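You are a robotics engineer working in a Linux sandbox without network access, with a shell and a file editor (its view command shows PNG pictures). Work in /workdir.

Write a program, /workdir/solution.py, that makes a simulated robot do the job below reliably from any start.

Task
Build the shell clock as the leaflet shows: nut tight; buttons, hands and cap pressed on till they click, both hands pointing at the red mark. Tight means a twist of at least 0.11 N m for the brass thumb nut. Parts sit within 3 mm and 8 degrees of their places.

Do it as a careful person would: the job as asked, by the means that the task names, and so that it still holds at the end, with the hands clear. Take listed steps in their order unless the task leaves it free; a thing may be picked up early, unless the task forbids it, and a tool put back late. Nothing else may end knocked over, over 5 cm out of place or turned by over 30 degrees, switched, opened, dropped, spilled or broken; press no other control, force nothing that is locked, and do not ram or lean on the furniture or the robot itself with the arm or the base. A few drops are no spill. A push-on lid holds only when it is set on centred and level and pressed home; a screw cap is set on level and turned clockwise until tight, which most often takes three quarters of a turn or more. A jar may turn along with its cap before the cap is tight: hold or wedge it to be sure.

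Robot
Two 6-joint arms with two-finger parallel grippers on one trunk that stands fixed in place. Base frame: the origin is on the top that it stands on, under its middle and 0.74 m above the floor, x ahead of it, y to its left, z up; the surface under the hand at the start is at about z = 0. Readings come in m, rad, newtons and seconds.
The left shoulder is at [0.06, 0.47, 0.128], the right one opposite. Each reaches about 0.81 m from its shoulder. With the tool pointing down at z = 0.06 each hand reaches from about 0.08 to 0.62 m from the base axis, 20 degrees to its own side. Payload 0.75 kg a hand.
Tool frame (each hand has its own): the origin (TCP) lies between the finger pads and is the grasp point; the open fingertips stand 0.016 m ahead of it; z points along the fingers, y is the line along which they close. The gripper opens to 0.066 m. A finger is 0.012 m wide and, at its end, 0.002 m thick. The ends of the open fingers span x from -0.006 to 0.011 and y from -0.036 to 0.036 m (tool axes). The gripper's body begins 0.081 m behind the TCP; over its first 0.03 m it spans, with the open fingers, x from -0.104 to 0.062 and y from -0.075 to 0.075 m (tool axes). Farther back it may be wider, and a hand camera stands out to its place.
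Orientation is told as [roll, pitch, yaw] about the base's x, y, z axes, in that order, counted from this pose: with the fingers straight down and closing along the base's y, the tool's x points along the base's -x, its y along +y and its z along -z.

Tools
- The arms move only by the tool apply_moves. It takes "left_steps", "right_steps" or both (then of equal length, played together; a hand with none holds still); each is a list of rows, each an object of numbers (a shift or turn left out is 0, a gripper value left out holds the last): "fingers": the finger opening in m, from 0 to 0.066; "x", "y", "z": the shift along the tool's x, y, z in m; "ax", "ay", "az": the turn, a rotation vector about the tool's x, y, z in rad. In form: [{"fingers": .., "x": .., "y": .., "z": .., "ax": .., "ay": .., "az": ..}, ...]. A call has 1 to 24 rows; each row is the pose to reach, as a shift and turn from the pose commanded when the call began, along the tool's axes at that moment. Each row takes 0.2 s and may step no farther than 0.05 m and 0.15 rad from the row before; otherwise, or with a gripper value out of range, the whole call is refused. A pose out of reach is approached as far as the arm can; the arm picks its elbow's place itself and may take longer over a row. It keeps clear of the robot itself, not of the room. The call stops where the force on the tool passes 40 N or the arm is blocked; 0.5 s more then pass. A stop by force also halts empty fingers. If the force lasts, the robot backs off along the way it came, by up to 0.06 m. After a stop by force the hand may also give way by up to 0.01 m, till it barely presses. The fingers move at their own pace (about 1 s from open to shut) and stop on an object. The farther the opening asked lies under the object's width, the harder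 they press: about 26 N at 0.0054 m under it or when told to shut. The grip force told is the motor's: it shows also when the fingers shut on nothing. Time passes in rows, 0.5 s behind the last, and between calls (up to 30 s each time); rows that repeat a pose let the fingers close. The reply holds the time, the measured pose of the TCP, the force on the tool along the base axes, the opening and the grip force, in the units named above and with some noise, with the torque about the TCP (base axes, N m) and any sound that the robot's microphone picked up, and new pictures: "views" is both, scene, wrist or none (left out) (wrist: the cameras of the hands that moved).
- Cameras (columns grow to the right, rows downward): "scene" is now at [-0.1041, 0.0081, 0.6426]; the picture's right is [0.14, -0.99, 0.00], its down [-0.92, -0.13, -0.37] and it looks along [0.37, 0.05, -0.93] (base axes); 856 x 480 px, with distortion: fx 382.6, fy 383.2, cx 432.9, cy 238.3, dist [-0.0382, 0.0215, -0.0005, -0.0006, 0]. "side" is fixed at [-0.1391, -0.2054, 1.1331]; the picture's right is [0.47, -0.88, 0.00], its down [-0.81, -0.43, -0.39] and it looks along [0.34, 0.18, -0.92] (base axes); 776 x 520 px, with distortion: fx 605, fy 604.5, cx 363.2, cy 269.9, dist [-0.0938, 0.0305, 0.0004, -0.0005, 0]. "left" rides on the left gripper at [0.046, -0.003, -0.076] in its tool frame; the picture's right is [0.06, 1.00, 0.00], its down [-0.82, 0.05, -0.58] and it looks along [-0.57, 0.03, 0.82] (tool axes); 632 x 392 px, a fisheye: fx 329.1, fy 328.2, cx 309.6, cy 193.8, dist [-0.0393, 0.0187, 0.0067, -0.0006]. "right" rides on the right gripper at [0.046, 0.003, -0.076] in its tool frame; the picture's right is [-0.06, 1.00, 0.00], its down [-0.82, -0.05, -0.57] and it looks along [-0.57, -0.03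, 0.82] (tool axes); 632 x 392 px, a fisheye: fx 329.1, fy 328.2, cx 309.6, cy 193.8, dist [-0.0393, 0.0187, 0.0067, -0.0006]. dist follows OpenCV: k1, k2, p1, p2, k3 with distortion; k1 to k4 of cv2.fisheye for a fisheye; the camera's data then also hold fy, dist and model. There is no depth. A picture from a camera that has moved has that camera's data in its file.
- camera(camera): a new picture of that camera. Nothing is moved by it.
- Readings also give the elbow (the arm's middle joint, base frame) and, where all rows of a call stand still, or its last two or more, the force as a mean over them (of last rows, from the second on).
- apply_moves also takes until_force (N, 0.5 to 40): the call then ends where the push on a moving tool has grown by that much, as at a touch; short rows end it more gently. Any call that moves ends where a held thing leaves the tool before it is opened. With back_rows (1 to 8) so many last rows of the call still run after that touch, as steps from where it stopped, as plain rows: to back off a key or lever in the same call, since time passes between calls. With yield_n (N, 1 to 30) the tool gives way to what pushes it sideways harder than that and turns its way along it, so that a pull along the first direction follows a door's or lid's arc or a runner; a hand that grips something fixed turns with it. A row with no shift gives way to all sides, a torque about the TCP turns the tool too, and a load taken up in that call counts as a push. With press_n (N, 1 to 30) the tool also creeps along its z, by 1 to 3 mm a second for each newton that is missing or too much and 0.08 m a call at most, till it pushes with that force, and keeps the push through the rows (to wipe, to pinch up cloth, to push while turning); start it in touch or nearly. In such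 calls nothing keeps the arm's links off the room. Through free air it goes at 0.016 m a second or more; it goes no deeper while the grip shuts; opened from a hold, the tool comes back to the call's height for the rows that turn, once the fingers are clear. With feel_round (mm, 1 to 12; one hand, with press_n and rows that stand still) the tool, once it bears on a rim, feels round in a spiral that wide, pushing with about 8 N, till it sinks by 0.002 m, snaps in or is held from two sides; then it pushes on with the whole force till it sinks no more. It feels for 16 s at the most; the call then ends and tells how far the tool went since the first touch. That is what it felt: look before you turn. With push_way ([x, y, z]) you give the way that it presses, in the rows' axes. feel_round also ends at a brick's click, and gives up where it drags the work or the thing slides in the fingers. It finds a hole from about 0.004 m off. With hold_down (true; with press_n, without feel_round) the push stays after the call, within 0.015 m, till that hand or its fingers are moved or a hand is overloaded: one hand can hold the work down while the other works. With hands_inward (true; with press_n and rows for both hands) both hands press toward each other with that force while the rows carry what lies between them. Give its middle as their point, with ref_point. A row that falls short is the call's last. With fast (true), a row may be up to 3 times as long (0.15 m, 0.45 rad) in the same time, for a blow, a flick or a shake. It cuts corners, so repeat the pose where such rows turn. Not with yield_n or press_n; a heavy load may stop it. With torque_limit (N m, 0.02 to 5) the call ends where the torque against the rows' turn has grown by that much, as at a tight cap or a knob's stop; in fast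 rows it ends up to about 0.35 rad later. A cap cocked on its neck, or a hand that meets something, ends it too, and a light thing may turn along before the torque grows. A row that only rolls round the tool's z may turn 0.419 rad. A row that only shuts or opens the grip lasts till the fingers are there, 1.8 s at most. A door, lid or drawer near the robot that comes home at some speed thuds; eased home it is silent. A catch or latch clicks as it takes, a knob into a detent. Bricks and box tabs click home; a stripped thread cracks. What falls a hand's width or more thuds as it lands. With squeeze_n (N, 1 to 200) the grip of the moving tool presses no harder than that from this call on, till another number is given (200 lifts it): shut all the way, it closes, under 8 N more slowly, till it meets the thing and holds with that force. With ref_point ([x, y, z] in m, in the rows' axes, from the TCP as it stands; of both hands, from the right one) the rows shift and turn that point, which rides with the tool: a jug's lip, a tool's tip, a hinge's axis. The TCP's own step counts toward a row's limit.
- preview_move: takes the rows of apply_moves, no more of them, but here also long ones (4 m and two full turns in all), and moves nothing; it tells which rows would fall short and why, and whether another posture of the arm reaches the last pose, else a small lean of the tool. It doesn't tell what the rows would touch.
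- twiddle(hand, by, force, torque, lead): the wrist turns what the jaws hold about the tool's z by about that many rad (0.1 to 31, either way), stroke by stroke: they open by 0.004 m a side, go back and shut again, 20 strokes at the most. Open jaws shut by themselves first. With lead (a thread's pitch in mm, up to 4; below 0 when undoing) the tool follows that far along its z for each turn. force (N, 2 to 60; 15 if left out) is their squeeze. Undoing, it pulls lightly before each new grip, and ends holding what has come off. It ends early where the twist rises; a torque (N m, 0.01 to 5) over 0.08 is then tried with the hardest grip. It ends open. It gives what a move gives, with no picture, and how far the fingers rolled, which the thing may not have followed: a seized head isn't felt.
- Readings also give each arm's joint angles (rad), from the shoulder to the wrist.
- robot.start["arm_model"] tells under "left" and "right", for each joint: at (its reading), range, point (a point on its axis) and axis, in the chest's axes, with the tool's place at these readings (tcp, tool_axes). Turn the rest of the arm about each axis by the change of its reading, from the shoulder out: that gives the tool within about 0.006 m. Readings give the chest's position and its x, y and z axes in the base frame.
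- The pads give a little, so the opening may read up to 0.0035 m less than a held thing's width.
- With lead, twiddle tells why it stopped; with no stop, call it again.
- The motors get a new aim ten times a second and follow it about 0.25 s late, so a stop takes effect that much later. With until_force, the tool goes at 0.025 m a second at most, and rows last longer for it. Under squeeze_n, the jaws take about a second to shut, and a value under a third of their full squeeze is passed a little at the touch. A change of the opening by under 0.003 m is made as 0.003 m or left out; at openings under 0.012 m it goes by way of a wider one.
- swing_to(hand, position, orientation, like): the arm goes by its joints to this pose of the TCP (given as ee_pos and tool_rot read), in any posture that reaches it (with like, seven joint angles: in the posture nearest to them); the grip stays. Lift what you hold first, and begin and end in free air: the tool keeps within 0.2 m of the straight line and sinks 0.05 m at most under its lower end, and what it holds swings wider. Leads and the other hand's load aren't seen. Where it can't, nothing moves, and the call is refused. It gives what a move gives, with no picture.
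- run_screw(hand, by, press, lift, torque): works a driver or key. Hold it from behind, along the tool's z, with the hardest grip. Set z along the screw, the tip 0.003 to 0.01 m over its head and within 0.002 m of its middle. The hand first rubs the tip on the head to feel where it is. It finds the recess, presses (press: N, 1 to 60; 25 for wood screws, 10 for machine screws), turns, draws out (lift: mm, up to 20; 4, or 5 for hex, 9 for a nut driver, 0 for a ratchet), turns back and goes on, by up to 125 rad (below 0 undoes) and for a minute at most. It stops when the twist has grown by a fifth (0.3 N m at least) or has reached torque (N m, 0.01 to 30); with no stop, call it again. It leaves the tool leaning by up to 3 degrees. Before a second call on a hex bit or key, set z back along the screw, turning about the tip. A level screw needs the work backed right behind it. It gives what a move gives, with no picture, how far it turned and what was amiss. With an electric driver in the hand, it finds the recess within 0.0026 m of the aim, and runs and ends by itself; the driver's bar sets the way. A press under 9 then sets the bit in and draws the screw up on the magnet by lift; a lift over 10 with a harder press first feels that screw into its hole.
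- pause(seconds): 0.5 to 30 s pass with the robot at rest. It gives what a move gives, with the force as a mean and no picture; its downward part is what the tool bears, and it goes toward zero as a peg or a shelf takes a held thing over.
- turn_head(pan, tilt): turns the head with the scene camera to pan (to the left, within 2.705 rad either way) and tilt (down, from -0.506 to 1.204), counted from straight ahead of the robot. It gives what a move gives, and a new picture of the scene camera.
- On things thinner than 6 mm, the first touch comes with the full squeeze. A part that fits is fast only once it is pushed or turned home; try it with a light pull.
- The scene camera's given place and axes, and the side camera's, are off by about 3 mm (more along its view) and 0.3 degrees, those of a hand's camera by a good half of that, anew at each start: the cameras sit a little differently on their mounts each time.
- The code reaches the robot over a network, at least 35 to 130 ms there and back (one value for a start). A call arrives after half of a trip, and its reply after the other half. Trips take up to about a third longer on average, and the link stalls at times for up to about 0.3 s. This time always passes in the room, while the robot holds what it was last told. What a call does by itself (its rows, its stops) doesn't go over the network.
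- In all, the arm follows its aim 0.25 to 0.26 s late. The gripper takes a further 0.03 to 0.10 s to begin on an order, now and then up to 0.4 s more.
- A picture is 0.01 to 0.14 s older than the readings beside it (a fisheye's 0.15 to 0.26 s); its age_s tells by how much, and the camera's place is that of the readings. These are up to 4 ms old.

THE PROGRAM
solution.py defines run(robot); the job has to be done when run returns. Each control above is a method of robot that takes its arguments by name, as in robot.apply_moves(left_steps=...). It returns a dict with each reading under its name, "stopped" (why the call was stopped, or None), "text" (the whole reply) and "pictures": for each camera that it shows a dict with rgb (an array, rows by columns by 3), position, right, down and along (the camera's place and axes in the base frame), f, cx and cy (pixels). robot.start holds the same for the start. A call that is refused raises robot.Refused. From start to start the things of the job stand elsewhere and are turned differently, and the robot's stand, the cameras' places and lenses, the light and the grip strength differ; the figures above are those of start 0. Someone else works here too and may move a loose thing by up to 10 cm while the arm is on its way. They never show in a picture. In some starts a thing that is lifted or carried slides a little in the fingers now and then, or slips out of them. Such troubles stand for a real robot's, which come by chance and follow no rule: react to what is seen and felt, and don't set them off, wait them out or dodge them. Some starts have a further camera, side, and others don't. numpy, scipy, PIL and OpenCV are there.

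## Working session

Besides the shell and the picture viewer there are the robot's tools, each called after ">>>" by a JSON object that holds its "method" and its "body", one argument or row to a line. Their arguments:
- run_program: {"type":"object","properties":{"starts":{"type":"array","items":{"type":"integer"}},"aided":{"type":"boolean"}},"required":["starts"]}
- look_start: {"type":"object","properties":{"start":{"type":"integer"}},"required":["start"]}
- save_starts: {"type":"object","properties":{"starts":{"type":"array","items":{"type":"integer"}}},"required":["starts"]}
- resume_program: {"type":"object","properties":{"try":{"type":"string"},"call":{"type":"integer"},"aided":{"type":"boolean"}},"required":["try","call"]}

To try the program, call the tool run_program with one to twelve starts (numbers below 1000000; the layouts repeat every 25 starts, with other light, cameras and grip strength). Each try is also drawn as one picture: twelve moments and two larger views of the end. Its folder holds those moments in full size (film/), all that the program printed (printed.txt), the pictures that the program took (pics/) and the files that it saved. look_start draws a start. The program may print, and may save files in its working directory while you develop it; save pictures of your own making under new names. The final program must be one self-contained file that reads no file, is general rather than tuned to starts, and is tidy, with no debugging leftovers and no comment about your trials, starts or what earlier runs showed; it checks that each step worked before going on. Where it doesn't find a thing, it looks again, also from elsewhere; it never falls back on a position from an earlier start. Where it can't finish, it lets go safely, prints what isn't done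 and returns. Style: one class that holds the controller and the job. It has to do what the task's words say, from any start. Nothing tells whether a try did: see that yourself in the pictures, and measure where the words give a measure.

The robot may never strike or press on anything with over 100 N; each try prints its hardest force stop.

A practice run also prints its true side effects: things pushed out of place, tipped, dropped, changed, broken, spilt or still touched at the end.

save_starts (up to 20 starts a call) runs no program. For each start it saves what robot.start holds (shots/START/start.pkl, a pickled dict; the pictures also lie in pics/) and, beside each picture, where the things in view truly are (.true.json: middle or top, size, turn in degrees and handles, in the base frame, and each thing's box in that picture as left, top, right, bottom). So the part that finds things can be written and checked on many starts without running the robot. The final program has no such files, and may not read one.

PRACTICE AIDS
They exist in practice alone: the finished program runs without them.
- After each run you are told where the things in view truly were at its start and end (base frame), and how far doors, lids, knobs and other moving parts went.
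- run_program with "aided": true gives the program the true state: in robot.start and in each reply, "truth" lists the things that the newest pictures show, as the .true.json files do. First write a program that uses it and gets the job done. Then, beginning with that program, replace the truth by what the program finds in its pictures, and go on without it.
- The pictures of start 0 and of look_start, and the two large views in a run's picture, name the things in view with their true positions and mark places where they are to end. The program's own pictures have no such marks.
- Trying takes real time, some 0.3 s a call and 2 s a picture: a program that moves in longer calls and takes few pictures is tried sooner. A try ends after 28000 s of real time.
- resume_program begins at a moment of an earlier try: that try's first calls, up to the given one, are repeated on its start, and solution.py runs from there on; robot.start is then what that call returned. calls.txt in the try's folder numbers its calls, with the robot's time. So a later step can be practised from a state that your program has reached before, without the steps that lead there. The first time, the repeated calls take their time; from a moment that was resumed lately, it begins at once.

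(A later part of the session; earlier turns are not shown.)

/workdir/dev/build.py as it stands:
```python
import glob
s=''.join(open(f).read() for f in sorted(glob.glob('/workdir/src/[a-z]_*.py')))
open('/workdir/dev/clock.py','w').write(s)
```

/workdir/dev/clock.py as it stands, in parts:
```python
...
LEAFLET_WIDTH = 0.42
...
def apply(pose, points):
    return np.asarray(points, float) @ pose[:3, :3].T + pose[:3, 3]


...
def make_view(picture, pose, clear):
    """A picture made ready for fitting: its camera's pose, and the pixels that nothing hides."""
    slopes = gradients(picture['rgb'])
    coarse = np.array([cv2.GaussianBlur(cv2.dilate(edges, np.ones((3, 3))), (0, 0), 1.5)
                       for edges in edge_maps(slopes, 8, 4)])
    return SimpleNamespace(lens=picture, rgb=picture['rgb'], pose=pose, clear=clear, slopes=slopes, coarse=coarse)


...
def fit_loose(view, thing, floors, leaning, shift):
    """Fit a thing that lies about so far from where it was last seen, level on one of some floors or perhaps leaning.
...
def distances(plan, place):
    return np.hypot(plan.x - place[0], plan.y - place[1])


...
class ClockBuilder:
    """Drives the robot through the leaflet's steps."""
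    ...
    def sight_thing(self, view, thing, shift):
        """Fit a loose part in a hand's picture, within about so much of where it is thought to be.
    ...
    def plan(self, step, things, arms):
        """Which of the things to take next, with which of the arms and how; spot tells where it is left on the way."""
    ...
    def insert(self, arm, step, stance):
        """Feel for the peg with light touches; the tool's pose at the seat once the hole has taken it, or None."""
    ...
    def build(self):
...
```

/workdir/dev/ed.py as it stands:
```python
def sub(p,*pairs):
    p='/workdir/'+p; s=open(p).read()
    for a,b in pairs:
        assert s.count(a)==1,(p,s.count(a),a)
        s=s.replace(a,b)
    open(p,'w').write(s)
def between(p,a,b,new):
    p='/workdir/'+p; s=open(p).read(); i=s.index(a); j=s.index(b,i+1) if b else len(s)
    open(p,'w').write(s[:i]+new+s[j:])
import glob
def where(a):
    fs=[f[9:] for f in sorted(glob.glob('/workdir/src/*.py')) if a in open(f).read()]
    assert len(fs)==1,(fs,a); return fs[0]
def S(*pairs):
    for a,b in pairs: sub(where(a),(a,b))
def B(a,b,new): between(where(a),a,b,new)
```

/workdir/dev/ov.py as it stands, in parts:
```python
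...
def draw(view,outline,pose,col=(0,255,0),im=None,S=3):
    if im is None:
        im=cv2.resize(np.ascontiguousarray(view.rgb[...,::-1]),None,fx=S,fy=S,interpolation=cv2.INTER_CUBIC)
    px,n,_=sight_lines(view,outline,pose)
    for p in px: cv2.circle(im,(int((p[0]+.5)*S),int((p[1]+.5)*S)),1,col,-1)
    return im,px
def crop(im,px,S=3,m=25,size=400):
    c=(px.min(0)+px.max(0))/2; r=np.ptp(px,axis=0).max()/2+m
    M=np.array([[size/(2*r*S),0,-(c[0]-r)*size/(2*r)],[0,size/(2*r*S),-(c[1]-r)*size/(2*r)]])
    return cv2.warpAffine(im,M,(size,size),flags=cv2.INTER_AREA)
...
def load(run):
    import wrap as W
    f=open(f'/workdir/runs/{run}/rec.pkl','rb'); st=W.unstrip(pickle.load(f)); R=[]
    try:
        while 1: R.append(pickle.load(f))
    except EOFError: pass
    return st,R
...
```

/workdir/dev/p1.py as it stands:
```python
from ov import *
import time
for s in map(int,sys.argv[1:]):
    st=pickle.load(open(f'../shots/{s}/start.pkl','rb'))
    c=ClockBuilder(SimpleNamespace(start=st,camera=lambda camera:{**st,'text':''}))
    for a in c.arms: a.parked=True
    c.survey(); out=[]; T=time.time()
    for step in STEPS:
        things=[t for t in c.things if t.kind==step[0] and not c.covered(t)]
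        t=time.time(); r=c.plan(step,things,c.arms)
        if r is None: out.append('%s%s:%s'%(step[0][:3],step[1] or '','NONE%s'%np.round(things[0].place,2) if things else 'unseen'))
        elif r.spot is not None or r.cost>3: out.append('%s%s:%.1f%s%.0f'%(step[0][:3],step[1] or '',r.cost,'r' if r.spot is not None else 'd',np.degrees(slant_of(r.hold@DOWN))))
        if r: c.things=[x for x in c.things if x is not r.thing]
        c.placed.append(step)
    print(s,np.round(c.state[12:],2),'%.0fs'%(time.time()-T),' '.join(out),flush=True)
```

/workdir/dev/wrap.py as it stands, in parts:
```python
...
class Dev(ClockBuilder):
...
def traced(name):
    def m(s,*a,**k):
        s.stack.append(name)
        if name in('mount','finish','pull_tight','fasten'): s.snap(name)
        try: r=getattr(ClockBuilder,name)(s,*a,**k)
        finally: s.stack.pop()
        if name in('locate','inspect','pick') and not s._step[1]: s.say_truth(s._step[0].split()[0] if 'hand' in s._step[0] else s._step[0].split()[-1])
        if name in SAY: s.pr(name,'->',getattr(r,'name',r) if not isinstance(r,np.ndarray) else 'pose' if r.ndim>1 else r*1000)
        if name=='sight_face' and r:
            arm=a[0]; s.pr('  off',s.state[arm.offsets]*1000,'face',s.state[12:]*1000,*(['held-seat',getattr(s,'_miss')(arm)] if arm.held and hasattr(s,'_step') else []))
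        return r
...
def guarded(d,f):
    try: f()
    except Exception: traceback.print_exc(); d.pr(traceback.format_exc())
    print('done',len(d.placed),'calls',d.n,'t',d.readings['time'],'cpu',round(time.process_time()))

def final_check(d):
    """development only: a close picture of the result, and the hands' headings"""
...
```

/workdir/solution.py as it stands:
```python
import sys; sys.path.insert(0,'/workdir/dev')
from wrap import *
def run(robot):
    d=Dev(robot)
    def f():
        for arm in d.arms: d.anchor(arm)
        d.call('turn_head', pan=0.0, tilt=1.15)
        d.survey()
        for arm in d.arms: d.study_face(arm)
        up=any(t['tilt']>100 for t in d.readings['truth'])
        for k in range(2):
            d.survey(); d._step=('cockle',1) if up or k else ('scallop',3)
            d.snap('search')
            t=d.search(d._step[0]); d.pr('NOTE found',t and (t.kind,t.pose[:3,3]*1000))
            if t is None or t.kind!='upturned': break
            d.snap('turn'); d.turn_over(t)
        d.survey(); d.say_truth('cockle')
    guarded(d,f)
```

```bash
cd /workdir/dev; cat t_loose.py; cat mk_loose2.py; python - <<'E'
import cv2,numpy as np,glob
ims=[cv2.resize(cv2.imread(f),(240,240)) for f in sorted(glob.glob('../runs/022_start33/ov/*thing*'))]
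cv2.imwrite('../view/a.png',np.hstack(ims))
E
```

```text
from ov import *
import clock,time
np.set_printoptions(precision=1,suppress=True,linewidth=200,floatmode='fixed')
cases=pickle.load(open('loose.pkl','rb')); st=pickle.load(open('../shots/0/start.pkl','rb')); c=ClockBuilder(SimpleNamespace(start=st))
half=int(sys.argv[1]); E=[]; ims=[]; T=time.time()
real=clock.best_of; last=[None]
def bo(f): last[0]=real(f); return last[0]
clock.best_of=bo
for i,k in enumerate(cases):
    if i%2!=half or (len(sys.argv)>2 and sys.argv[2] not in k['kind']+k['run']): continue
    rgb=cv2.imdecode(k['png'],1); v=make_view({**k['lens'],'rgb':rgb},k['pose'],np.float32(cv2.imdecode(k['clear'],0)))
    c.mat,c.state=k['mat'],k['state']
    th=SimpleNamespace(kind=k['kind'],pose=level(*k['at']),on_face=k['at'][2]>.04,radius=KINDS[k['kind']].radius,lean=None,eye=np.array([-.1,0,.64]) if k['first'] else v.pose[:3,3]); c.things=[th]
    ok=c.sight_thing(v,th,0.004 if k['first'] else 0.003); t=k['truth']
    if t is None: print(k['run'],k['n'],k['kind'],'ABSENT',ok,'%.2f'%last[0].score); continue
    e=np.r_[th.pose[:2,3]-t['centre'][:2],th.pose[2,3]-t['foot_top_z'][0]]*1000
    if ok: E.append(np.r_[e,last[0].score])
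    if not ok or abs(e[2])>3 or th.lean is not None or last[0].score<.55:
        print(k['run'],k['n'],k['kind'],ok,'was',k['score'],'now %.2f'%last[0].score,e,'lean',th.lean and round(th.lean),'tilt',t['tilt'],'edge %.0f'%(1000*beyond(c.mat,np.array(t['centre']))))
        if last[0].score:
            im,px=draw(v,partial(loose_outline,k['kind']),last[0].pose,S=2); im=crop(im,px,S=2,m=20,size=240); cv2.putText(im,'%s %d'%(k['run'][-2:],k['n']),(3,234),0,.6,(255,255,0),2); ims.append(im)
E=np.array(E); print(len(E),'sd',E.std(0)[:3],'score %.2f'%E[:,3].mean(),'%.0fs'%(time.time()-T))
if ims: ims+=[0*ims[0]]*(-len(ims)%5); cv2.imwrite('../view/l%d.png'%half,np.vstack([np.hstack(ims[i:i+5]) for i in range(0,len(ims),5)]))
"""add the sight_thing views of newer runs (with their own loose.pkl) to loose.pkl"""
from ov import *
cases=pickle.load(open('loose.pkl','rb'))
for run in sys.argv[1:]:
    cases=[c for c in cases if c['run']!=run]; st,R=load(run); f=open(f'../runs/{run}/loose.pkl','rb')
    while 1:
        try: d=pickle.load(f)
        except EOFError: break
        o=R[d['n']-1][2]; p=list(o['pictures'].values())[0]; th=d['thing']; at=th['pose'][:3,3]
        t=min(o.get('truth') or [],key=lambda t:norm(t['centre'][:2]-at[:2])+('face' in t['name']),default=None)
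        if t is not None and norm(t['centre'][:2]-at[:2])>.018: t=None
        cases.append(dict(run=run,n=d['n'],kind=th['kind'],at=at,first=d['shift']>.002,score='0',truth=t,mat=d['mat'],state=d['state'],png=p['rgb'],lens={k:x for k,x in p.items() if k!='rgb'},pose=d['pose'],clear=d['clear'],thing=th,things=d['things'],result=d['result']))
pickle.dump(cases,open('loose.pkl','wb')); print(len(cases))
```

View /workdir/view/a.png

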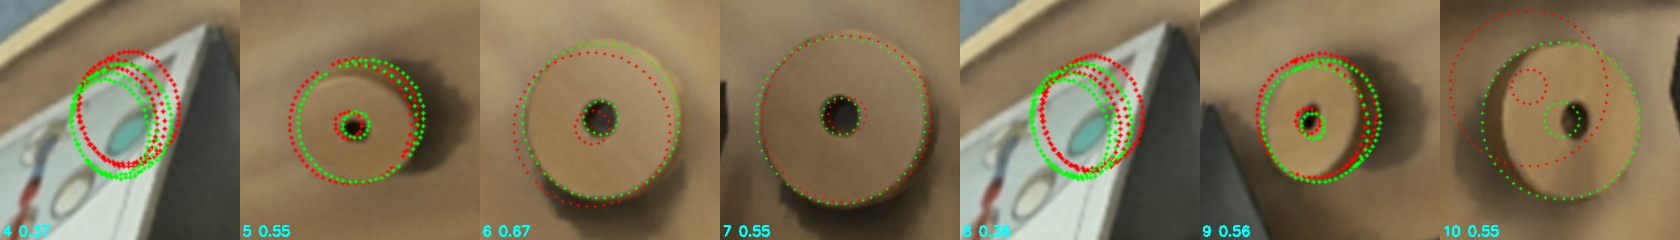

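```bash
cd /workdir/dev; python - <<'E'
from ed import *
S(("('upturned', (16, 10, 1, 10, 3.5, 0, 5, 2.5, 0, 0)","('upturned', (16, 10, 1, 10, 3.5, 0, 0, 2.5, 0, 0)"),
("""        return part.radius * np.sin(lean) + part.wall / 2 * abs(np.cos(lean))
""","""        on_shell = 0.012 if thing.kind == 'upturned' else 0
        return max(part.radius * np.sin(lean) + part.wall / 2 * abs(np.cos(lean)), on_shell)
"""),
("""        pose = fit_loose(view, thing, floors, at_edge or crowded or thing.on_face, shift)
""","""        pose = fit_loose(view, thing, floors, at_edge or crowded or thing.on_face or thing.kind == 'upturned', shift)
"""),
("""        free &= (plan.x < self.mat[1, 0] - 0.003) | (np.abs(crossing - self.leaflet) > LEAFLET_WIDTH / 2)
""","""        aside = np.minimum(np.abs(crossing - self.leaflet), np.abs(plan.y - self.leaflet))
        free &= (plan.x < self.mat[1, 0] - 0.003) | (aside > LEAFLET_WIDTH / 2)
"""))
E
python build.py; cat > t_up.py <<'E'
from ov import *
import clock
np.set_printoptions(precision=1,suppress=True,linewidth=200,floatmode='fixed')
ims=[]
real=clock.best_of; last=[None]
def bo(f): last[0]=real(f); return last[0]
clock.best_of=bo
for run in sys.argv[1:]:
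  st,R=load(run); f=open(f'../runs/{run}/loose.pkl','rb'); c=ClockBuilder(SimpleNamespace(start=st))
  while 1:
    try: d=pickle.load(f)
    except EOFError: break
    if d['thing']['kind']!='upturned': continue
    o=R[d['n']-1][2]; p=list(o['pictures'].values())[0]; rgb=cv2.imdecode(p['rgb'],1)
    v=make_view({**p,'rgb':rgb},d['pose'],np.float32(cv2.imdecode(d['clear'],0))); c.mat,c.state=d['mat'],d['state']
    th=SimpleNamespace(**d['thing']); c.things=[th]; ok=c.sight_thing(v,th,0.004)
    t=[t for t in o['truth'] if t['tilt']>90]
    print(d['n'],ok,'%.2f'%last[0].score,apply(th.pose,(0,0,.005))*1000,ok and th.axis*100,ok and round(np.degrees(np.arccos(th.axis[2]))),t and (t[0]['centre'],180-t[0]['tilt']))
    im,px=draw(v,partial(loose_outline,'upturned'),last[0].pose,S=2); ims.append(crop(im,px,S=2,m=20,size=240))
cv2.imwrite('../view/a.png',np.hstack(ims))
E
python t_up.py 022_start33
```

```text
19 True 0.79 [517.5 258.8  11.0] [ 30.9 -18.5  93.3] 21 ([0.512, 0.263, 0.009], 21)
23 True 0.73 [515.3 257.2  11.0] [ 32.6 -15.2  93.3] 21 ([0.512, 0.263, 0.009], 21)
27 True 0.77 [516.1 257.2  11.4] [ 31.4 -16.3  93.6] 21 ([0.512, 0.263, 0.009], 21)
41 True 0.90 [512.6 208.0  11.4] [-49.2 -11.9  86.3] 30 ([0.508, 0.212, 0.009], 31)
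45 True 0.84 [504.6 208.5  11.0] [-46.2  -9.6  88.2] 28 ([0.508, 0.212, 0.009], 31)
```

View /workdir/view/a.png

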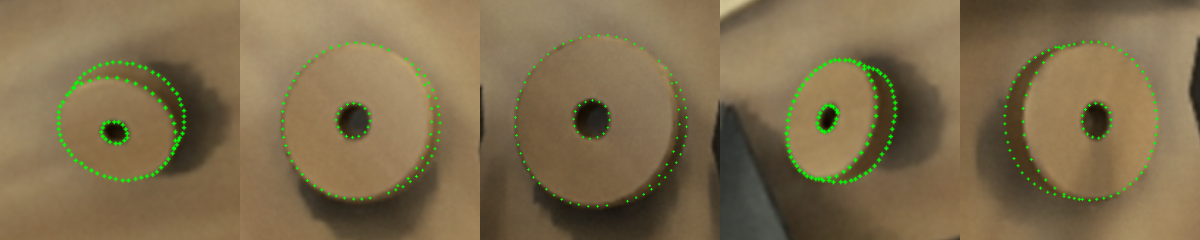

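```bash
cd /workdir; sed -i 's/for arm in d.arms: d.study_face(arm)/for arm in d.arms: d.study_face(arm); d.park(arm)/; s/for k in range(2):/for k in range(3):/' solution.py; sed -i "s/if name in SAY: s.pr(name,'->',getattr(r,'name',r)/if name in SAY: s.pr(name,'->',getattr(r,'name',getattr(r,'kind',r))/" dev/wrap.py
```

```text
(no output)
```

>>> {"method": "run_program", "body": {
  "starts": [8,33],
  "aided": true
}}

```text
start 8: the program ran to its end; ended at 137 s after 67 calls; force stops 0; side effects: none; picture: runs/023_start8/film.png
truly, at the start (base frame, m): clock face middle [0.296, -0.006, 0.049], turned -90.0 degrees; cork washer middle [0.196, -0.206, 0.022], turned 90.0 degrees; drilled sand dollar middle [0.296, -0.206, 0.024], turned 90.0 degrees; starfish button middle [0.247, 0.358, 0.019], turned -71.0 degrees; scallop button middle [0.432, 0.349, 0.02], turned -36.0 degrees; scallop button middle [0.256, 0.174, 0.02], turned -90.0 degrees; scallop button middle [0.371, 0.2, 0.02], turned 104.0 degrees; cockle button middle [0.317, 0.166, 0.021], turned -70.0 degrees; cockle button middle [0.191, 0.238, 0.021], turned 74.0 degrees; cockle button middle [0.336, 0.244, 0.021], turned -90.0 degrees; cockle button middle [0.512, 0.263, 0.009], turned -92.0 degrees; sea glass button middle [0.13, 0.138, 0.021], turned -71.0 degrees; sea glass button middle [0.336, 0.314, 0.021], turned -90.0 degrees; sea glass button middle [0.256, 0.244, 0.021], turned -90.0 degrees; sea glass button middle [0.186, 0.352, 0.021], turned -11.0 degrees; brass thumb nut middle [0.396, -0.206, 0.016], turned -90.0 degrees
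truly, at the end (base frame, m): clock face middle [0.296, -0.006, 0.049], turned -90.0 degrees; cork washer middle [0.196, -0.206, 0.022], turned 90.0 degrees; drilled sand dollar middle [0.296, -0.206, 0.024], turned 90.0 degrees; starfish button middle [0.247, 0.358, 0.019], turned -71.0 degrees; scallop button middle [0.432, 0.349, 0.02], turned -36.0 degrees; scallop button middle [0.256, 0.174, 0.02], turned -90.0 degrees; scallop button middle [0.371, 0.2, 0.02], turned 104.0 degrees; cockle button middle [0.317, 0.166, 0.021], turned -70.0 degrees; cockle button middle [0.191, 0.238, 0.021], turned 74.0 degrees; cockle button middle [0.336, 0.244, 0.021], turned -90.0 degrees; cockle button middle [0.061, 0.186, 0.009], turned -23.0 degrees; sea glass button middle [0.13, 0.138, 0.021], turned -71.0 degrees; sea glass button middle [0.336, 0.314, 0.021], turned -90.0 degrees; sea glass button middle [0.256, 0.244, 0.021], turned -90.0 degrees; sea glass button middle [0.186, 0.352, 0.021], turned -11.0 degrees; brass thumb nut middle [0.396, -0.206, 0.016], turned -90.0 degrees
done 0 calls 67 t 137.1 cpu 18

start 33: the program ran to its end; ended at 122 s after 62 calls; force stops 0; side effects: none; picture: runs/023_start33/film.png
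truly, at the start (base frame, m): clock face middle [0.296, -0.006, 0.049], turned -90.0 degrees; cork washer middle [0.196, -0.206, 0.022], turned 90.0 degrees; drilled sand dollar middle [0.296, -0.206, 0.024], turned 90.0 degrees; starfish button middle [0.247, 0.358, 0.019], turned -71.0 degrees; scallop button middle [0.432, 0.349, 0.02], turned -36.0 degrees; scallop button middle [0.256, 0.174, 0.02], turned -90.0 degrees; scallop button middle [0.371, 0.2, 0.02], turned 104.0 degrees; cockle button middle [0.317, 0.166, 0.021], turned -70.0 degrees; cockle button middle [0.191, 0.238, 0.021], turned 74.0 degrees; cockle button middle [0.336, 0.244, 0.021], turned -90.0 degrees; cockle button middle [0.512, 0.263, 0.009], turned -92.0 degrees; sea glass button middle [0.13, 0.138, 0.021], turned -71.0 degrees; sea glass button middle [0.336, 0.314, 0.021], turned -90.0 degrees; sea glass button middle [0.256, 0.244, 0.021], turned -90.0 degrees; sea glass button middle [0.186, 0.352, 0.021], turned -11.0 degrees; brass thumb nut middle [0.396, -0.206, 0.016], turned -90.0 degrees
truly, at the end (base frame, m): clock face middle [0.296, -0.006, 0.049], turned -90.0 degrees; cork washer middle [0.196, -0.206, 0.022], turned 90.0 degrees; drilled sand dollar middle [0.296, -0.206, 0.024], turned 90.0 degrees; starfish button middle [0.247, 0.358, 0.019], turned -71.0 degrees; scallop button middle [0.432, 0.349, 0.02], turned -36.0 degrees; scallop button middle [0.256, 0.174, 0.02], turned -90.0 degrees; scallop button middle [0.371, 0.2, 0.02], turned 104.0 degrees; cockle button middle [0.317, 0.166, 0.021], turned -70.0 degrees; cockle button middle [0.191, 0.238, 0.021], turned 74.0 degrees; cockle button middle [0.336, 0.244, 0.021], turned -90.0 degrees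; cockle button middle [0.06, 0.164, 0.009], turned -21.0 degrees; sea glass button middle [0.13, 0.138, 0.021], turned -71.0 degrees; sea glass button middle [0.336, 0.314, 0.021], turned -90.0 degrees; sea glass button middle [0.256, 0.244, 0.021], turned -90.0 degrees; sea glass button middle [0.186, 0.352, 0.021], turned -11.0 degrees; brass thumb nut middle [0.396, -0.206, 0.016], turned -90.0 degrees
done 0 calls 62 t 122.0 cpu 14
```

```bash
cd /workdir/runs; for s in 8 33; do echo == $s; cut -c1-230 023_start$s/log.txt | grep -v "off \[\|sight_face\|calibrate\|NOTE truth cockle button \[[13]" | tail -45; done
```

```text
== 8
  17 survey True face [298.0  -4.8  18.9] san:0.9 sta:1.4 sca:1.1 sca:1.1 sca:1.3 coc:0.9 coc:1.0 coc:1.2 sea:1.4 sea:1.4 sea:1.4 sea:1.5 was:0.3 nut:1.1 hou:1.8 min:1.2 cap:0.8
  19 NOTE parts upt:2.4[518.0 258.0]
  19 fit 7 sight_thing 0.90 n98 [ -2.0   4.8   6.3 179.8 326.4 -27.2]
  20 search -> upturned
  20 NOTE found ('upturned', array([519.4, 256.7,   6.0]))
  20 NOTE roll left cost -0.5 at [519.4 256.7   6.0] axis0 [ 31.6 -18.0  93.1] turn 160 tilt 35 put [ 60.0 168.3  27.9] tilt 48 axis [  6.3  96.8 -24.2] cpu 1.0
  24 align x2 True [ 0.5 -1.0  2.2] lag [-1.5 10.7 10.1 -1.2 -4.7  2.3]
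  25 fit 8 sight_thing 0.81 n94 [ -5.8   1.2   0.4 206.7 333.9  13.6]
  25 inspect -> True
  25 NOTE roll left cost -0.3 at [515.2 256.8   6.0] axis0 [ 32.7 -19.9  92.4] turn 158 tilt 35 put [ 60.0 188.3  27.9] tilt 48 axis [  6.6  96.3 -26.1] cpu 0.6
  28 align x2 True [0.7 0.3 1.4] lag [ -1.5  10.6  13.3 -21.8  -1.4  29.8]
  29 fit 9 sight_thing 0.78 n95 [ -1.4   1.0   0.3 151.3 322.3 -22.9]
  31 align x2 True [ 0.2 -0.7  1.0] lag [-0.9 10.6 10.6  0.1 -0.3  2.0]
  32 sink tip [514.9 256.2  13.7] F [ 0.9 -0.2  2.5] T 0.00 op 44.1/0 
  33 sink tip [514.7 256.2  11.8] F [-1.1 -0.8  2.7] T -0.03 op 44.1/0 
  33 sink -> True
  34 pick tip [514.7 256.3  11.2] F [-1.4 -1.1  3.1] T 0.02 op 29.7/34 
  35 pick -> True
  38 align x1 True [1.2 0.2 0.3] lag [-0.9 10.6 10.6  0.1 -0.3  2.0]
  39 sink held-seat [-309.8  227.4  -23.1] F [ 1.3 -0.9  3.0] T 0.05 J7 0.06 op 29.7 
  40 sink held-seat [-310.2  227.8  -26.6] F [-0.5 -1.3  2.8] T 0.00 J7 0.06 op 29.7 
  41 sink held-seat [-309.9  226.4  -27.5] F [0.6 1.3 7.2] T 0.02 J7 0.06 op 29.7 
  41 sink -> False
  42 turn_over held-seat [-310.3  226.0  -27.5] F [-0.5 -0.9  5.6] T -0.01 J7 0.07 op 30.0 {'squeeze_n': 6}
  43 turn_over held-seat [-308.7  244.8  -34.4] F [0.7 0.0 3.2] T -0.06 J7 0.08 op 30.6 
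  44 turn_over held-seat [-308.5  245.6  -35.4] F [-0.1 -1.0  1.6] T 0.01 J7 0.08 op 43.5 {'squeeze_n': 200}
  45 turn_over -> None
  47 survey True face [298.0  -4.8  18.9] san:0.9 sta:1.5 sca:1.0 sca:1.1 sca:1.2 coc:0.9 coc:1.0 coc:1.1 coc:1.2 sea:1.3 sea:1.4 sea:1.5 sea:1.5 was:0.3 nut:1.0 hou:1.9 min:1.2 cap:0.7
  49 NOTE parts 
  51 NOTE parts 
  53 NOTE parts 
  55 NOTE parts 
  57 NOTE parts 
  59 NOTE parts upt:3.8[ 398.0 -176.0] ?:inf[362.0 -88.0]
  59 fit 10 sight_thing 0.64 n92 [-11.9  17.9   6.9 311.8  94.9 -23.2]
  61 NOTE parts ?:inf[ 256.0 -338.0]
  63 NOTE parts coc:3.9[260.0  88.0] upt:2.8[ 402.0 -192.0] ?:inf[ 330.0 -234.0] ?:inf[ 260.0 -330.0] ?:inf[ 330.0 -234.0]
  63 fit 11 sight_thing 0.38 n130 [  -3.6    2.2    5.4 -593.0  476.1   27.8]
  63 fit 12 sight_thing 0.65 n100 [-12.3  10.2   7.1 368.5 225.0 -15.3]
  65 NOTE parts coc:2.0[ 278.0 -106.0] upt:2.4[ 208.0 -188.0]
  65 fit 13 sight_thing 0.69 n132 [ -3.3  25.2   6.3 475.9 -21.8  -3.3]
  66 search -> cockle
  66 NOTE found ('cockle', array([272.9, -79.0,  47.8]))
  67 survey True face [298.0  -4.8  18.9] san:0.9 sta:1.4 sca:1.0 sca:1.0 sca:1.2 coc:0.9 coc:0.9 coc:1.1 coc:1.2 sea:1.3 sea:1.3 sea:1.5 sea:1.6 was:0.3 nut:1.1 hou:1.8 min:1.2 cap:0.8
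  67 NOTE truth cockle button [ 61.0 186.0   9.0] -23.0 tilt 0 [0.0, 0.018]
== 33
   6 survey True face [296.0  -2.0   0.6] san:0.8 sta:1.3 sca:1.1 sca:0.9 sca:1.0 coc:0.8 coc:0.8 coc:0.9 sea:1.5 sea:1.6 sea:1.7 sea:1.7 was:0.2 nut:1.5 hou:1.8 min:1.3 cap:0.8
  17 survey True face [295.7  -3.6  14.0] san:0.7 sta:1.3 sca:1.0 sca:1.1 sca:0.9 coc:0.8 coc:0.8 coc:0.9 sea:1.6 sea:1.8 sea:1.8 sea:2.1 was:0.4 nut:1.5 hou:1.8 min:1.3 cap:0.8
  19 NOTE parts upt:2.4[516.0 256.0]
  19 fit 7 sight_thing 0.77 n98 [ -2.8   5.6   6.4 194.2 323.2 -29.4]
  20 search -> upturned
  20 NOTE found ('upturned', array([516.6, 255.2,   6.0]))
  20 NOTE roll left cost -0.5 at [516.6 255.2   6.0] axis0 [ 31.3 -19.4  93.0] turn 158 tilt 35 put [394.2 145.8  39.9] tilt 48 axis [-63.9  72.9 -24.7] cpu 1.0
  24 align x2 True [ 0.4 -1.4  2.8] lag [ 0.8 12.0  5.5 -8.7  4.3 13.6]
  25 fit 8 sight_thing 0.66 n95 [ -7.1   1.6   0.4 188.5 349.3 -28.5]
  25 inspect -> True
  25 NOTE roll left cost -0.5 at [511.2 255.8   6.0] axis0 [ 33.7 -18.8  92.2] turn 160 tilt 35 put [ 60.0 168.3  27.9] tilt 48 axis [  6.7  96.2 -26.5] cpu 0.6
  27 align x1 True [ 1.5 -0.3  1.8] lag [ 0.8 12.0  5.5 -8.7  4.3 13.6]
  28 fit 9 sight_thing 0.71 n95 [ -1.0   1.0   0.3 166.9 309.5 -25.2]
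  30 align x2 True [ 0.1 -0.1  0.3] lag [  0.0  13.7  10.7 -11.4  -3.3  15.0]
  31 sink tip [511.2 255.8  13.7] F [ 0.8 -0.5  2.4] T 0.00 op 43.9/0 
  32 sink tip [512.2 255.9  12.3] F [ 1.1 -1.1  3.1] T -0.03 op 43.9/0 
  33 sink tip [511.6 255.7  10.1] F [ 0.7 -0.1  2.3] T -0.04 op 43.9/0 
  33 sink -> True
  34 pick tip [511.6 255.9   9.9] F [ 1.3 -0.1  2.4] T -0.01 op 30.3/33 
  35 pick -> True
  38 align x1 True [ 0.2  1.3 -1.5] lag [  0.0  13.7  10.7 -11.4  -3.3  15.0]
  39 sink held-seat [-310.2  206.8  -24.1] F [0.2 0.4 3.7] T -0.06 J7 0.03 op 30.3 
  40 sink held-seat [-310.9  206.8  -26.7] F [-0.1 -0.1  2.6] T -0.03 J7 0.05 op 30.3 
  41 sink held-seat [-311.2  205.9  -27.6] F [-0.6  0.6  4.9] T -0.02 J7 0.06 op 30.1 
  42 sink held-seat [-311.3  204.5  -27.6] F [-0.2  0.4  6.6] T 0.00 J7 0.05 op 30.1 
  42 sink -> False
  43 turn_over held-seat [-311.5  204.3  -27.7] F [ 0.0 -0.9  5.5] T 0.01 J7 0.05 op 30.7 {'squeeze_n': 6}
  44 turn_over held-seat [-309.8  223.3  -36.4] F [1.2 0.6 3.8] T -0.03 J7 0.07 op 31.2 
  45 turn_over held-seat [-309.2  224.8  -37.8] F [ 1.6 -1.6 -1.6] T 0.02 J7 0.07 op 44.2 {'squeeze_n': 200}
  46 turn_over -> None
  48 survey True face [295.7  -3.6  14.0] san:0.8 sta:1.4 sca:0.8 sca:1.1 sca:1.0 coc:0.8 coc:0.8 coc:0.8 coc:0.9 sea:1.6 sea:1.7 sea:1.8 sea:1.9 was:0.4 nut:1.5 hou:1.8 min:1.3 cap:0.8
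  50 NOTE parts 
  52 NOTE parts 
  54 NOTE parts 
  56 NOTE parts 
  58 NOTE parts 
  60 NOTE parts coc:1.0[ 74.0 182.0]
  60 fit 10 sight_thing 0.58 n130 [ -0.6   1.2  -0.4  24.3 -24.9  -0.0]
  61 search -> cockle
  61 NOTE found ('cockle', array([ 68.6, 174.3,  -0.4]))
  62 survey True face [295.7  -3.6  14.0] san:0.8 sta:1.4 sca:1.0 sca:0.8 sca:1.1 coc:0.9 coc:0.9 coc:0.8 coc:0.9 sea:1.6 sea:1.7 sea:1.8 sea:2.0 was:0.3 nut:1.5 hou:1.8 min:1.3 cap:0.9
  62 NOTE truth cockle button [ 60.0 164.0   9.0] -21.0 tilt 0 [0.0, 0.018]
```

```bash
cd /workdir/dev; python - <<'E'
from ed import *
S(("""        free = plan.seen & (plan.x > -0.03) & (distances(plan, (0, 0)) > 0.05)
""","""        free = plan.seen & (plan.x > -0.03) & (distances(plan, (0, 0)) > 0.05) & (distances(plan, eye) < 1.3 * eye[2])
"""))
E
python build.py; cat > ../solution.py <<'E'
import sys; sys.path.insert(0,'/workdir/dev')
from wrap import *
def run(robot):
    d=Dev(robot); guarded(d,lambda:(d.build(),final_check(d)))
E
cp ../solution.py sol_dev.py; python p1.py 8 3 2>&1 | tail -3
```

```text
8 [ 0.3  -0.01 -0.  ] 5s hou:3.3r0
3 [ 0.35 -0.05  0.01] 17s sca3:2.1r0 coc1:2.0r0
```

>>> {"method": "run_program", "body": {
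  "starts": [58,43,53,29,40,74],
  "aided": true
}}

```text
start 58: the program ran to its end; ended at 1708 s after 863 calls; force stops 0; side effects: none; picture: runs/024_start58/film.png
truly, at the start (base frame, m): clock face middle [0.296, -0.006, 0.049], turned -90.0 degrees; cork washer middle [0.196, -0.206, 0.022], turned 90.0 degrees; drilled sand dollar middle [0.296, -0.206, 0.024], turned 90.0 degrees; starfish button middle [0.247, 0.358, 0.019], turned -71.0 degrees; scallop button middle [0.432, 0.349, 0.02], turned -36.0 degrees; scallop button middle [0.256, 0.174, 0.02], turned -90.0 degrees; scallop button middle [0.371, 0.2, 0.02], turned 104.0 degrees; cockle button middle [0.317, 0.166, 0.021], turned -70.0 degrees; cockle button middle [0.191, 0.238, 0.021], turned 74.0 degrees; cockle button middle [0.336, 0.244, 0.021], turned -90.0 degrees; cockle button middle [0.512, 0.264, 0.009], turned -92.0 degrees; sea glass button middle [0.13, 0.138, 0.021], turned -71.0 degrees; sea glass button middle [0.336, 0.314, 0.021], turned -90.0 degrees; sea glass button middle [0.256, 0.244, 0.021], turned -90.0 degrees; sea glass button middle [0.186, 0.352, 0.021], turned -11.0 degrees; brass thumb nut middle [0.396, -0.206, 0.016], turned -90.0 degrees
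truly, at the end (base frame, m): clock face middle [0.292, -0.007, 0.049], turned -90.0 degrees; cork washer middle [0.291, -0.007, 0.044], turned 66.0 degrees; drilled sand dollar middle [0.292, -0.007, 0.049], turned 104.0 degrees; starfish button middle [0.381, -0.007, 0.049], turned -96.0 degrees; scallop button middle [0.292, 0.082, 0.05], turned -83.0 degrees; scallop button middle [0.203, -0.006, 0.05], turned -108.0 degrees; scallop button middle [0.291, -0.096, 0.05], turned 86.0 degrees; cockle button middle [0.215, 0.038, 0.051], turned -102.0 degrees; cockle button middle [0.368, -0.052, 0.051], turned 58.0 degrees; cockle button middle [0.214, -0.051, 0.051], turned -122.0 degrees; cockle button middle [0.369, 0.037, 0.051], turned -1.0 degrees; sea glass button middle [0.336, -0.084, 0.051], turned -120.0 degrees; sea glass button middle [0.248, 0.07, 0.051], turned 164.0 degrees; sea glass button middle [0.247, -0.084, 0.051], turned -107.0 degrees; sea glass button middle [0.337, 0.07, 0.051], turned -29.0 degrees; brass thumb nut middle [0.292, -0.007, 0.057], turned -69.0 degrees
done 18 calls 863 t 1707.5 cpu 90

start 43: the program ran to its end; ended at 1803 s after 900 calls; force stops 0; side effects: none; picture: runs/024_start43/film.png
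truly, at the start (base frame, m): clock face middle [0.346, -0.106, 0.049], turned -90.0 degrees; cork washer middle [0.246, -0.306, 0.022], turned 90.0 degrees; drilled sand dollar middle [0.346, -0.306, 0.024], turned 90.0 degrees; starfish button middle [0.306, 0.214, 0.019], turned -90.0 degrees; scallop button middle [0.522, 0.251, 0.017], turned 18.0 degrees; scallop button middle [0.292, 0.105, 0.02], turned 114.0 degrees; scallop button middle [0.454, 0.07, 0.02], turned 89.0 degrees; cockle button middle [0.351, 0.061, 0.021], turned -145.0 degrees; cockle button middle [0.193, 0.14, 0.021], turned -124.0 degrees; cockle button middle [0.346, 0.168, 0.021], turned -124.0 degrees; cockle button middle [0.469, 0.129, 0.021], turned 177.0 degrees; sea glass button middle [0.225, 0.056, 0.021], turned -89.0 degrees; sea glass button middle [0.349, 0.245, 0.021], turned -57.0 degrees; sea glass button middle [0.306, 0.144, 0.021], turned -90.0 degrees; sea glass button middle [0.24, 0.22, 0.021], turned -93.0 degrees; brass thumb nut middle [0.402, -0.27, 0.016], turned -168.0 degrees
truly, at the end (base frame, m): clock face middle [0.338, -0.113, 0.049], turned -90.0 degrees; cork washer middle [0.338, -0.113, 0.044], turned 90.0 degrees; drilled sand dollar middle [0.338, -0.113, 0.049], turned 104.0 degrees; starfish button middle [0.427, -0.114, 0.049], turned -179.0 degrees; scallop button middle [0.339, -0.024, 0.05], turned -43.0 degrees; scallop button middle [0.338, -0.202, 0.05], turned 82.0 degrees; scallop button middle [0.249, -0.112, 0.05], turned 59.0 degrees; cockle button middle [0.415, -0.158, 0.051], turned 170.0 degrees; cockle button middle [0.261, -0.157, 0.051], turned -139.0 degrees; cockle button middle [0.262, -0.068, 0.051], turned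 144.0 degrees; cockle button middle [0.416, -0.069, 0.051], turned 177.0 degrees; sea glass button middle [0.382, -0.19, 0.051], turned -120.0 degrees; sea glass button middle [0.294, -0.035, 0.051], turned 3.0 degrees; sea glass button middle [0.293, -0.19, 0.051], turned 180.0 degrees; sea glass button middle [0.383, -0.036, 0.051], turned -83.0 degrees; brass thumb nut middle [0.338, -0.113, 0.057], turned -177.0 degrees
done 18 calls 900 t 1802.5 cpu 115

start 53: the program ran to its end; ended at 1675 s after 900 calls; force stops 0; side effects: none; picture: runs/024_start53/film.png
truly, at the start (base frame, m): clock face middle [0.346, -0.056, 0.049], turned -90.0 degrees; cork washer middle [0.246, -0.256, 0.022], turned 90.0 degrees; drilled sand dollar middle [0.346, -0.256, 0.024], turned 90.0 degrees; starfish button middle [0.278, 0.282, 0.019], turned 147.0 degrees; scallop button middle [0.485, 0.301, 0.02], turned -73.0 degrees; scallop button middle [0.306, 0.124, 0.02], turned -90.0 degrees; scallop button middle [0.461, 0.124, 0.02], turned -90.0 degrees; cockle button middle [0.386, 0.124, 0.021], turned -90.0 degrees; cockle button middle [0.231, 0.162, 0.021], turned -40.0 degrees; cockle button middle [0.361, 0.227, 0.021], turned -46.0 degrees; cockle button middle [0.444, 0.258, 0.021], turned -149.0 degrees; sea glass button middle [0.176, 0.072, 0.021], turned -87.0 degrees; sea glass button middle [0.386, 0.264, 0.021], turned -90.0 degrees; sea glass button middle [0.296, 0.188, 0.021], turned -69.0 degrees; sea glass button middle [0.2, 0.277, 0.021], turned -107.0 degrees; brass thumb nut middle [0.437, -0.201, 0.016], turned -73.0 degrees
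truly, at the end (base frame, m): clock face middle [0.343, -0.055, 0.049], turned -91.0 degrees; cork washer middle [0.343, -0.055, 0.044], turned 146.0 degrees; drilled sand dollar middle [0.343, -0.056, 0.049], turned 127.0 degrees; starfish button middle [0.432, -0.056, 0.049], turned -24.0 degrees; scallop button middle [0.254, -0.055, 0.05], turned -133.0 degrees; scallop button middle [0.342, -0.144, 0.05], turned -123.0 degrees; scallop button middle [0.344, 0.034, 0.05], turned -30.0 degrees; cockle button middle [0.421, -0.012, 0.051], turned -60.0 degrees; cockle button middle [0.266, -0.099, 0.051], turned -22.0 degrees; cockle button middle [0.266, -0.01, 0.051], turned -121.0 degrees; cockle button middle [0.42, -0.101, 0.051], turned 105.0 degrees; sea glass button middle [0.387, -0.133, 0.051], turned -118.0 degrees; sea glass button middle [0.388, 0.021, 0.051], turned -119.0 degrees; sea glass button middle [0.299, 0.022, 0.051], turned -24.0 degrees; sea glass button middle [0.298, -0.132, 0.051], turned 162.0 degrees; brass thumb nut middle [0.343, -0.055, 0.057], turned -90.0 degrees
done 18 calls 900 t 1675.3 cpu 109

start 29: the program ran to its end; ended at 1571 s after 811 calls; force stops 0; side effects: none; picture: runs/024_start29/film.png
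truly, at the start (base frame, m): clock face middle [0.346, -0.056, 0.049], turned -90.0 degrees; cork washer middle [0.246, -0.256, 0.022], turned 90.0 degrees; drilled sand dollar middle [0.346, -0.256, 0.024], turned 90.0 degrees; starfish button middle [0.294, 0.253, 0.019], turned 3.0 degrees; scallop button middle [0.457, 0.311, 0.02], turned 127.0 degrees; scallop button middle [0.306, 0.124, 0.02], turned -90.0 degrees; scallop button middle [0.455, 0.157, 0.02], turned 156.0 degrees; cockle button middle [0.386, 0.124, 0.021], turned -90.0 degrees; cockle button middle [0.19, 0.194, 0.021], turned 111.0 degrees; cockle button middle [0.386, 0.194, 0.021], turned -90.0 degrees; cockle button middle [0.461, 0.194, 0.021], turned -90.0 degrees; sea glass button middle [0.131, 0.126, 0.009], turned -136.0 degrees; sea glass button middle [0.373, 0.302, 0.021], turned 48.0 degrees; sea glass button middle [0.306, 0.194, 0.021], turned -90.0 degrees; sea glass button middle [0.238, 0.252, 0.021], turned -71.0 degrees; brass thumb nut middle [0.446, -0.256, 0.016], turned -90.0 degrees
truly, at the end (base frame, m): clock face middle [0.342, -0.061, 0.049], turned -92.0 degrees; cork washer middle [0.341, -0.062, 0.044], turned 25.0 degrees; drilled sand dollar middle [0.341, -0.061, 0.049], turned 40.0 degrees; starfish button middle [0.43, -0.064, 0.049], turned -58.0 degrees; scallop button middle [0.344, 0.028, 0.05], turned 82.0 degrees; scallop button middle [0.339, -0.15, 0.05], turned -106.0 degrees; scallop button middle [0.253, -0.058, 0.05], turned 155.0 degrees; cockle button middle [0.263, -0.103, 0.051], turned -121.0 degrees; cockle button middle [0.266, -0.014, 0.051], turned 109.0 degrees; cockle button middle [0.417, -0.108, 0.051], turned -151.0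 degrees; cockle button middle [0.42, -0.019, 0.051], turned -106.0 degrees; sea glass button middle [0.384, -0.139, 0.051], turned 177.0 degrees; sea glass button middle [0.388, 0.015, 0.051], turned 31.0 degrees; sea glass button middle [0.299, 0.018, 0.051], turned -32.0 degrees; sea glass button middle [0.295, -0.137, 0.051], turned 168.0 degrees; brass thumb nut middle [0.342, -0.061, 0.057], turned -113.0 degrees
done 18 calls 811 t 1570.9 cpu 91

start 40: the program ran to its end; ended at 1513 s after 790 calls; force stops 0; side effects: none; picture: runs/024_start40/film.png
truly, at the start (base frame, m): clock face middle [0.296, -0.006, 0.049], turned -90.0 degrees; cork washer middle [0.196, -0.206, 0.022], turned 90.0 degrees; drilled sand dollar middle [0.296, -0.206, 0.024], turned 90.0 degrees; starfish button middle [0.234, 0.31, 0.019], turned 31.0 degrees; scallop button middle [0.397, 0.301, 0.02], turned 179.0 degrees; scallop button middle [0.256, 0.174, 0.02], turned -90.0 degrees; scallop button middle [0.411, 0.174, 0.02], turned -90.0 degrees; cockle button middle [0.331, 0.178, 0.021], turned 38.0 degrees; cockle button middle [0.137, 0.261, 0.021], turned -15.0 degrees; cockle button middle [0.293, 0.272, 0.021], turned 159.0 degrees; cockle button middle [0.424, 0.24, 0.021], turned -59.0 degrees; sea glass button middle [0.193, 0.221, 0.021], turned 87.0 degrees; sea glass button middle [0.336, 0.314, 0.021], turned -90.0 degrees; sea glass button middle [0.256, 0.244, 0.021], turned -90.0 degrees; sea glass button middle [0.134, 0.352, 0.021], turned 31.0 degrees; brass thumb nut middle [0.374, -0.229, 0.016], turned 113.0 degrees
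truly, at the end (base frame, m): clock face middle [0.292, -0.008, 0.049], turned -92.0 degrees; cork washer middle [0.292, -0.008, 0.044], turned 70.0 degrees; drilled sand dollar middle [0.292, -0.008, 0.049], turned 92.0 degrees; starfish button middle [0.381, -0.011, 0.049], turned 15.0 degrees; scallop button middle [0.294, 0.081, 0.05], turned 148.0 degrees; scallop button middle [0.203, -0.005, 0.05], turned -107.0 degrees; scallop button middle [0.289, -0.097, 0.05], turned -107.0 degrees; cockle button middle [0.367, -0.055, 0.051], turned 18.0 degrees; cockle button middle [0.216, 0.039, 0.051], turned -18.0 degrees; cockle button middle [0.213, -0.05, 0.051], turned 82.0 degrees; cockle button middle [0.37, 0.034, 0.051], turned -77.0 degrees; sea glass button middle [0.245, -0.084, 0.051], turned 86.0 degrees; sea glass button middle [0.25, 0.07, 0.051], turned 165.0 degrees; sea glass button middle [0.334, -0.086, 0.051], turned -152.0 degrees; sea glass button middle [0.339, 0.068, 0.051], turned 30.0 degrees; brass thumb nut middle [0.292, -0.008, 0.057], turned 129.0 degrees
done 18 calls 790 t 1512.7 cpu 77

start 74: the program ran to its end; ended at 1798 s after 946 calls; force stops 0; side effects: none; picture: runs/024_start74/film.png
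truly, at the start (base frame, m): clock face middle [0.222, -0.001, 0.049], turned 76.0 degrees; cork washer middle [0.146, -0.206, 0.022], turned 90.0 degrees; drilled sand dollar middle [0.246, -0.206, 0.024], turned 90.0 degrees; starfish button middle [0.172, 0.351, 0.019], turned 37.0 degrees; scallop button middle [0.415, 0.358, 0.02], turned 72.0 degrees; scallop button middle [0.201, 0.212, 0.02], turned 4.0 degrees; scallop button middle [0.327, 0.191, 0.02], turned -149.0 degrees; cockle button middle [0.252, 0.185, 0.021], turned -168.0 degrees; cockle button middle [0.079, 0.291, 0.021], turned 95.0 degrees; cockle button middle [0.31, 0.272, 0.021], turned -29.0 degrees; cockle button middle [0.398, 0.305, 0.021], turned -173.0 degrees; sea glass button middle [0.085, 0.207, 0.021], turned -131.0 degrees; sea glass button middle [0.286, 0.314, 0.021], turned -90.0 degrees; sea glass button middle [0.206, 0.244, 0.021], turned -90.0 degrees; sea glass button middle [0.112, 0.36, 0.021], turned -70.0 degrees; brass thumb nut middle [0.334, -0.223, 0.016], turned 92.0 degrees
truly, at the end (base frame, m): clock face middle [0.219, -0.007, 0.049], turned 76.0 degrees; cork washer middle [0.218, -0.007, 0.044], turned 108.0 degrees; drilled sand dollar middle [0.219, -0.007, 0.049], turned 102.0 degrees; starfish button middle [0.133, 0.015, 0.049], turned -9.0 degrees; scallop button middle [0.241, 0.079, 0.05], turned 27.0 degrees; scallop button middle [0.197, -0.093, 0.05], turned 20.0 degrees; scallop button middle [0.306, -0.029, 0.05], turned -40.0 degrees; cockle button middle [0.156, 0.055, 0.051], turned -177.0 degrees; cockle button middle [0.283, -0.069, 0.051], turned 80.0 degrees; cockle button middle [0.305, 0.017, 0.051], turned -44.0 degrees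; cockle button middle [0.134, -0.031, 0.051], turned 142.0 degrees; sea glass button middle [0.243, -0.093, 0.051], turned -71.0 degrees; sea glass button middle [0.195, 0.079, 0.051], turned -74.0 degrees; sea glass button middle [0.282, 0.057, 0.051], turned -93.0 degrees; sea glass button middle [0.157, -0.07, 0.051], turned -180.0 degrees; brass thumb nut middle [0.219, -0.007, 0.057], turned 111.0 degrees
done 18 calls 945 t 1798.0 cpu 108
```

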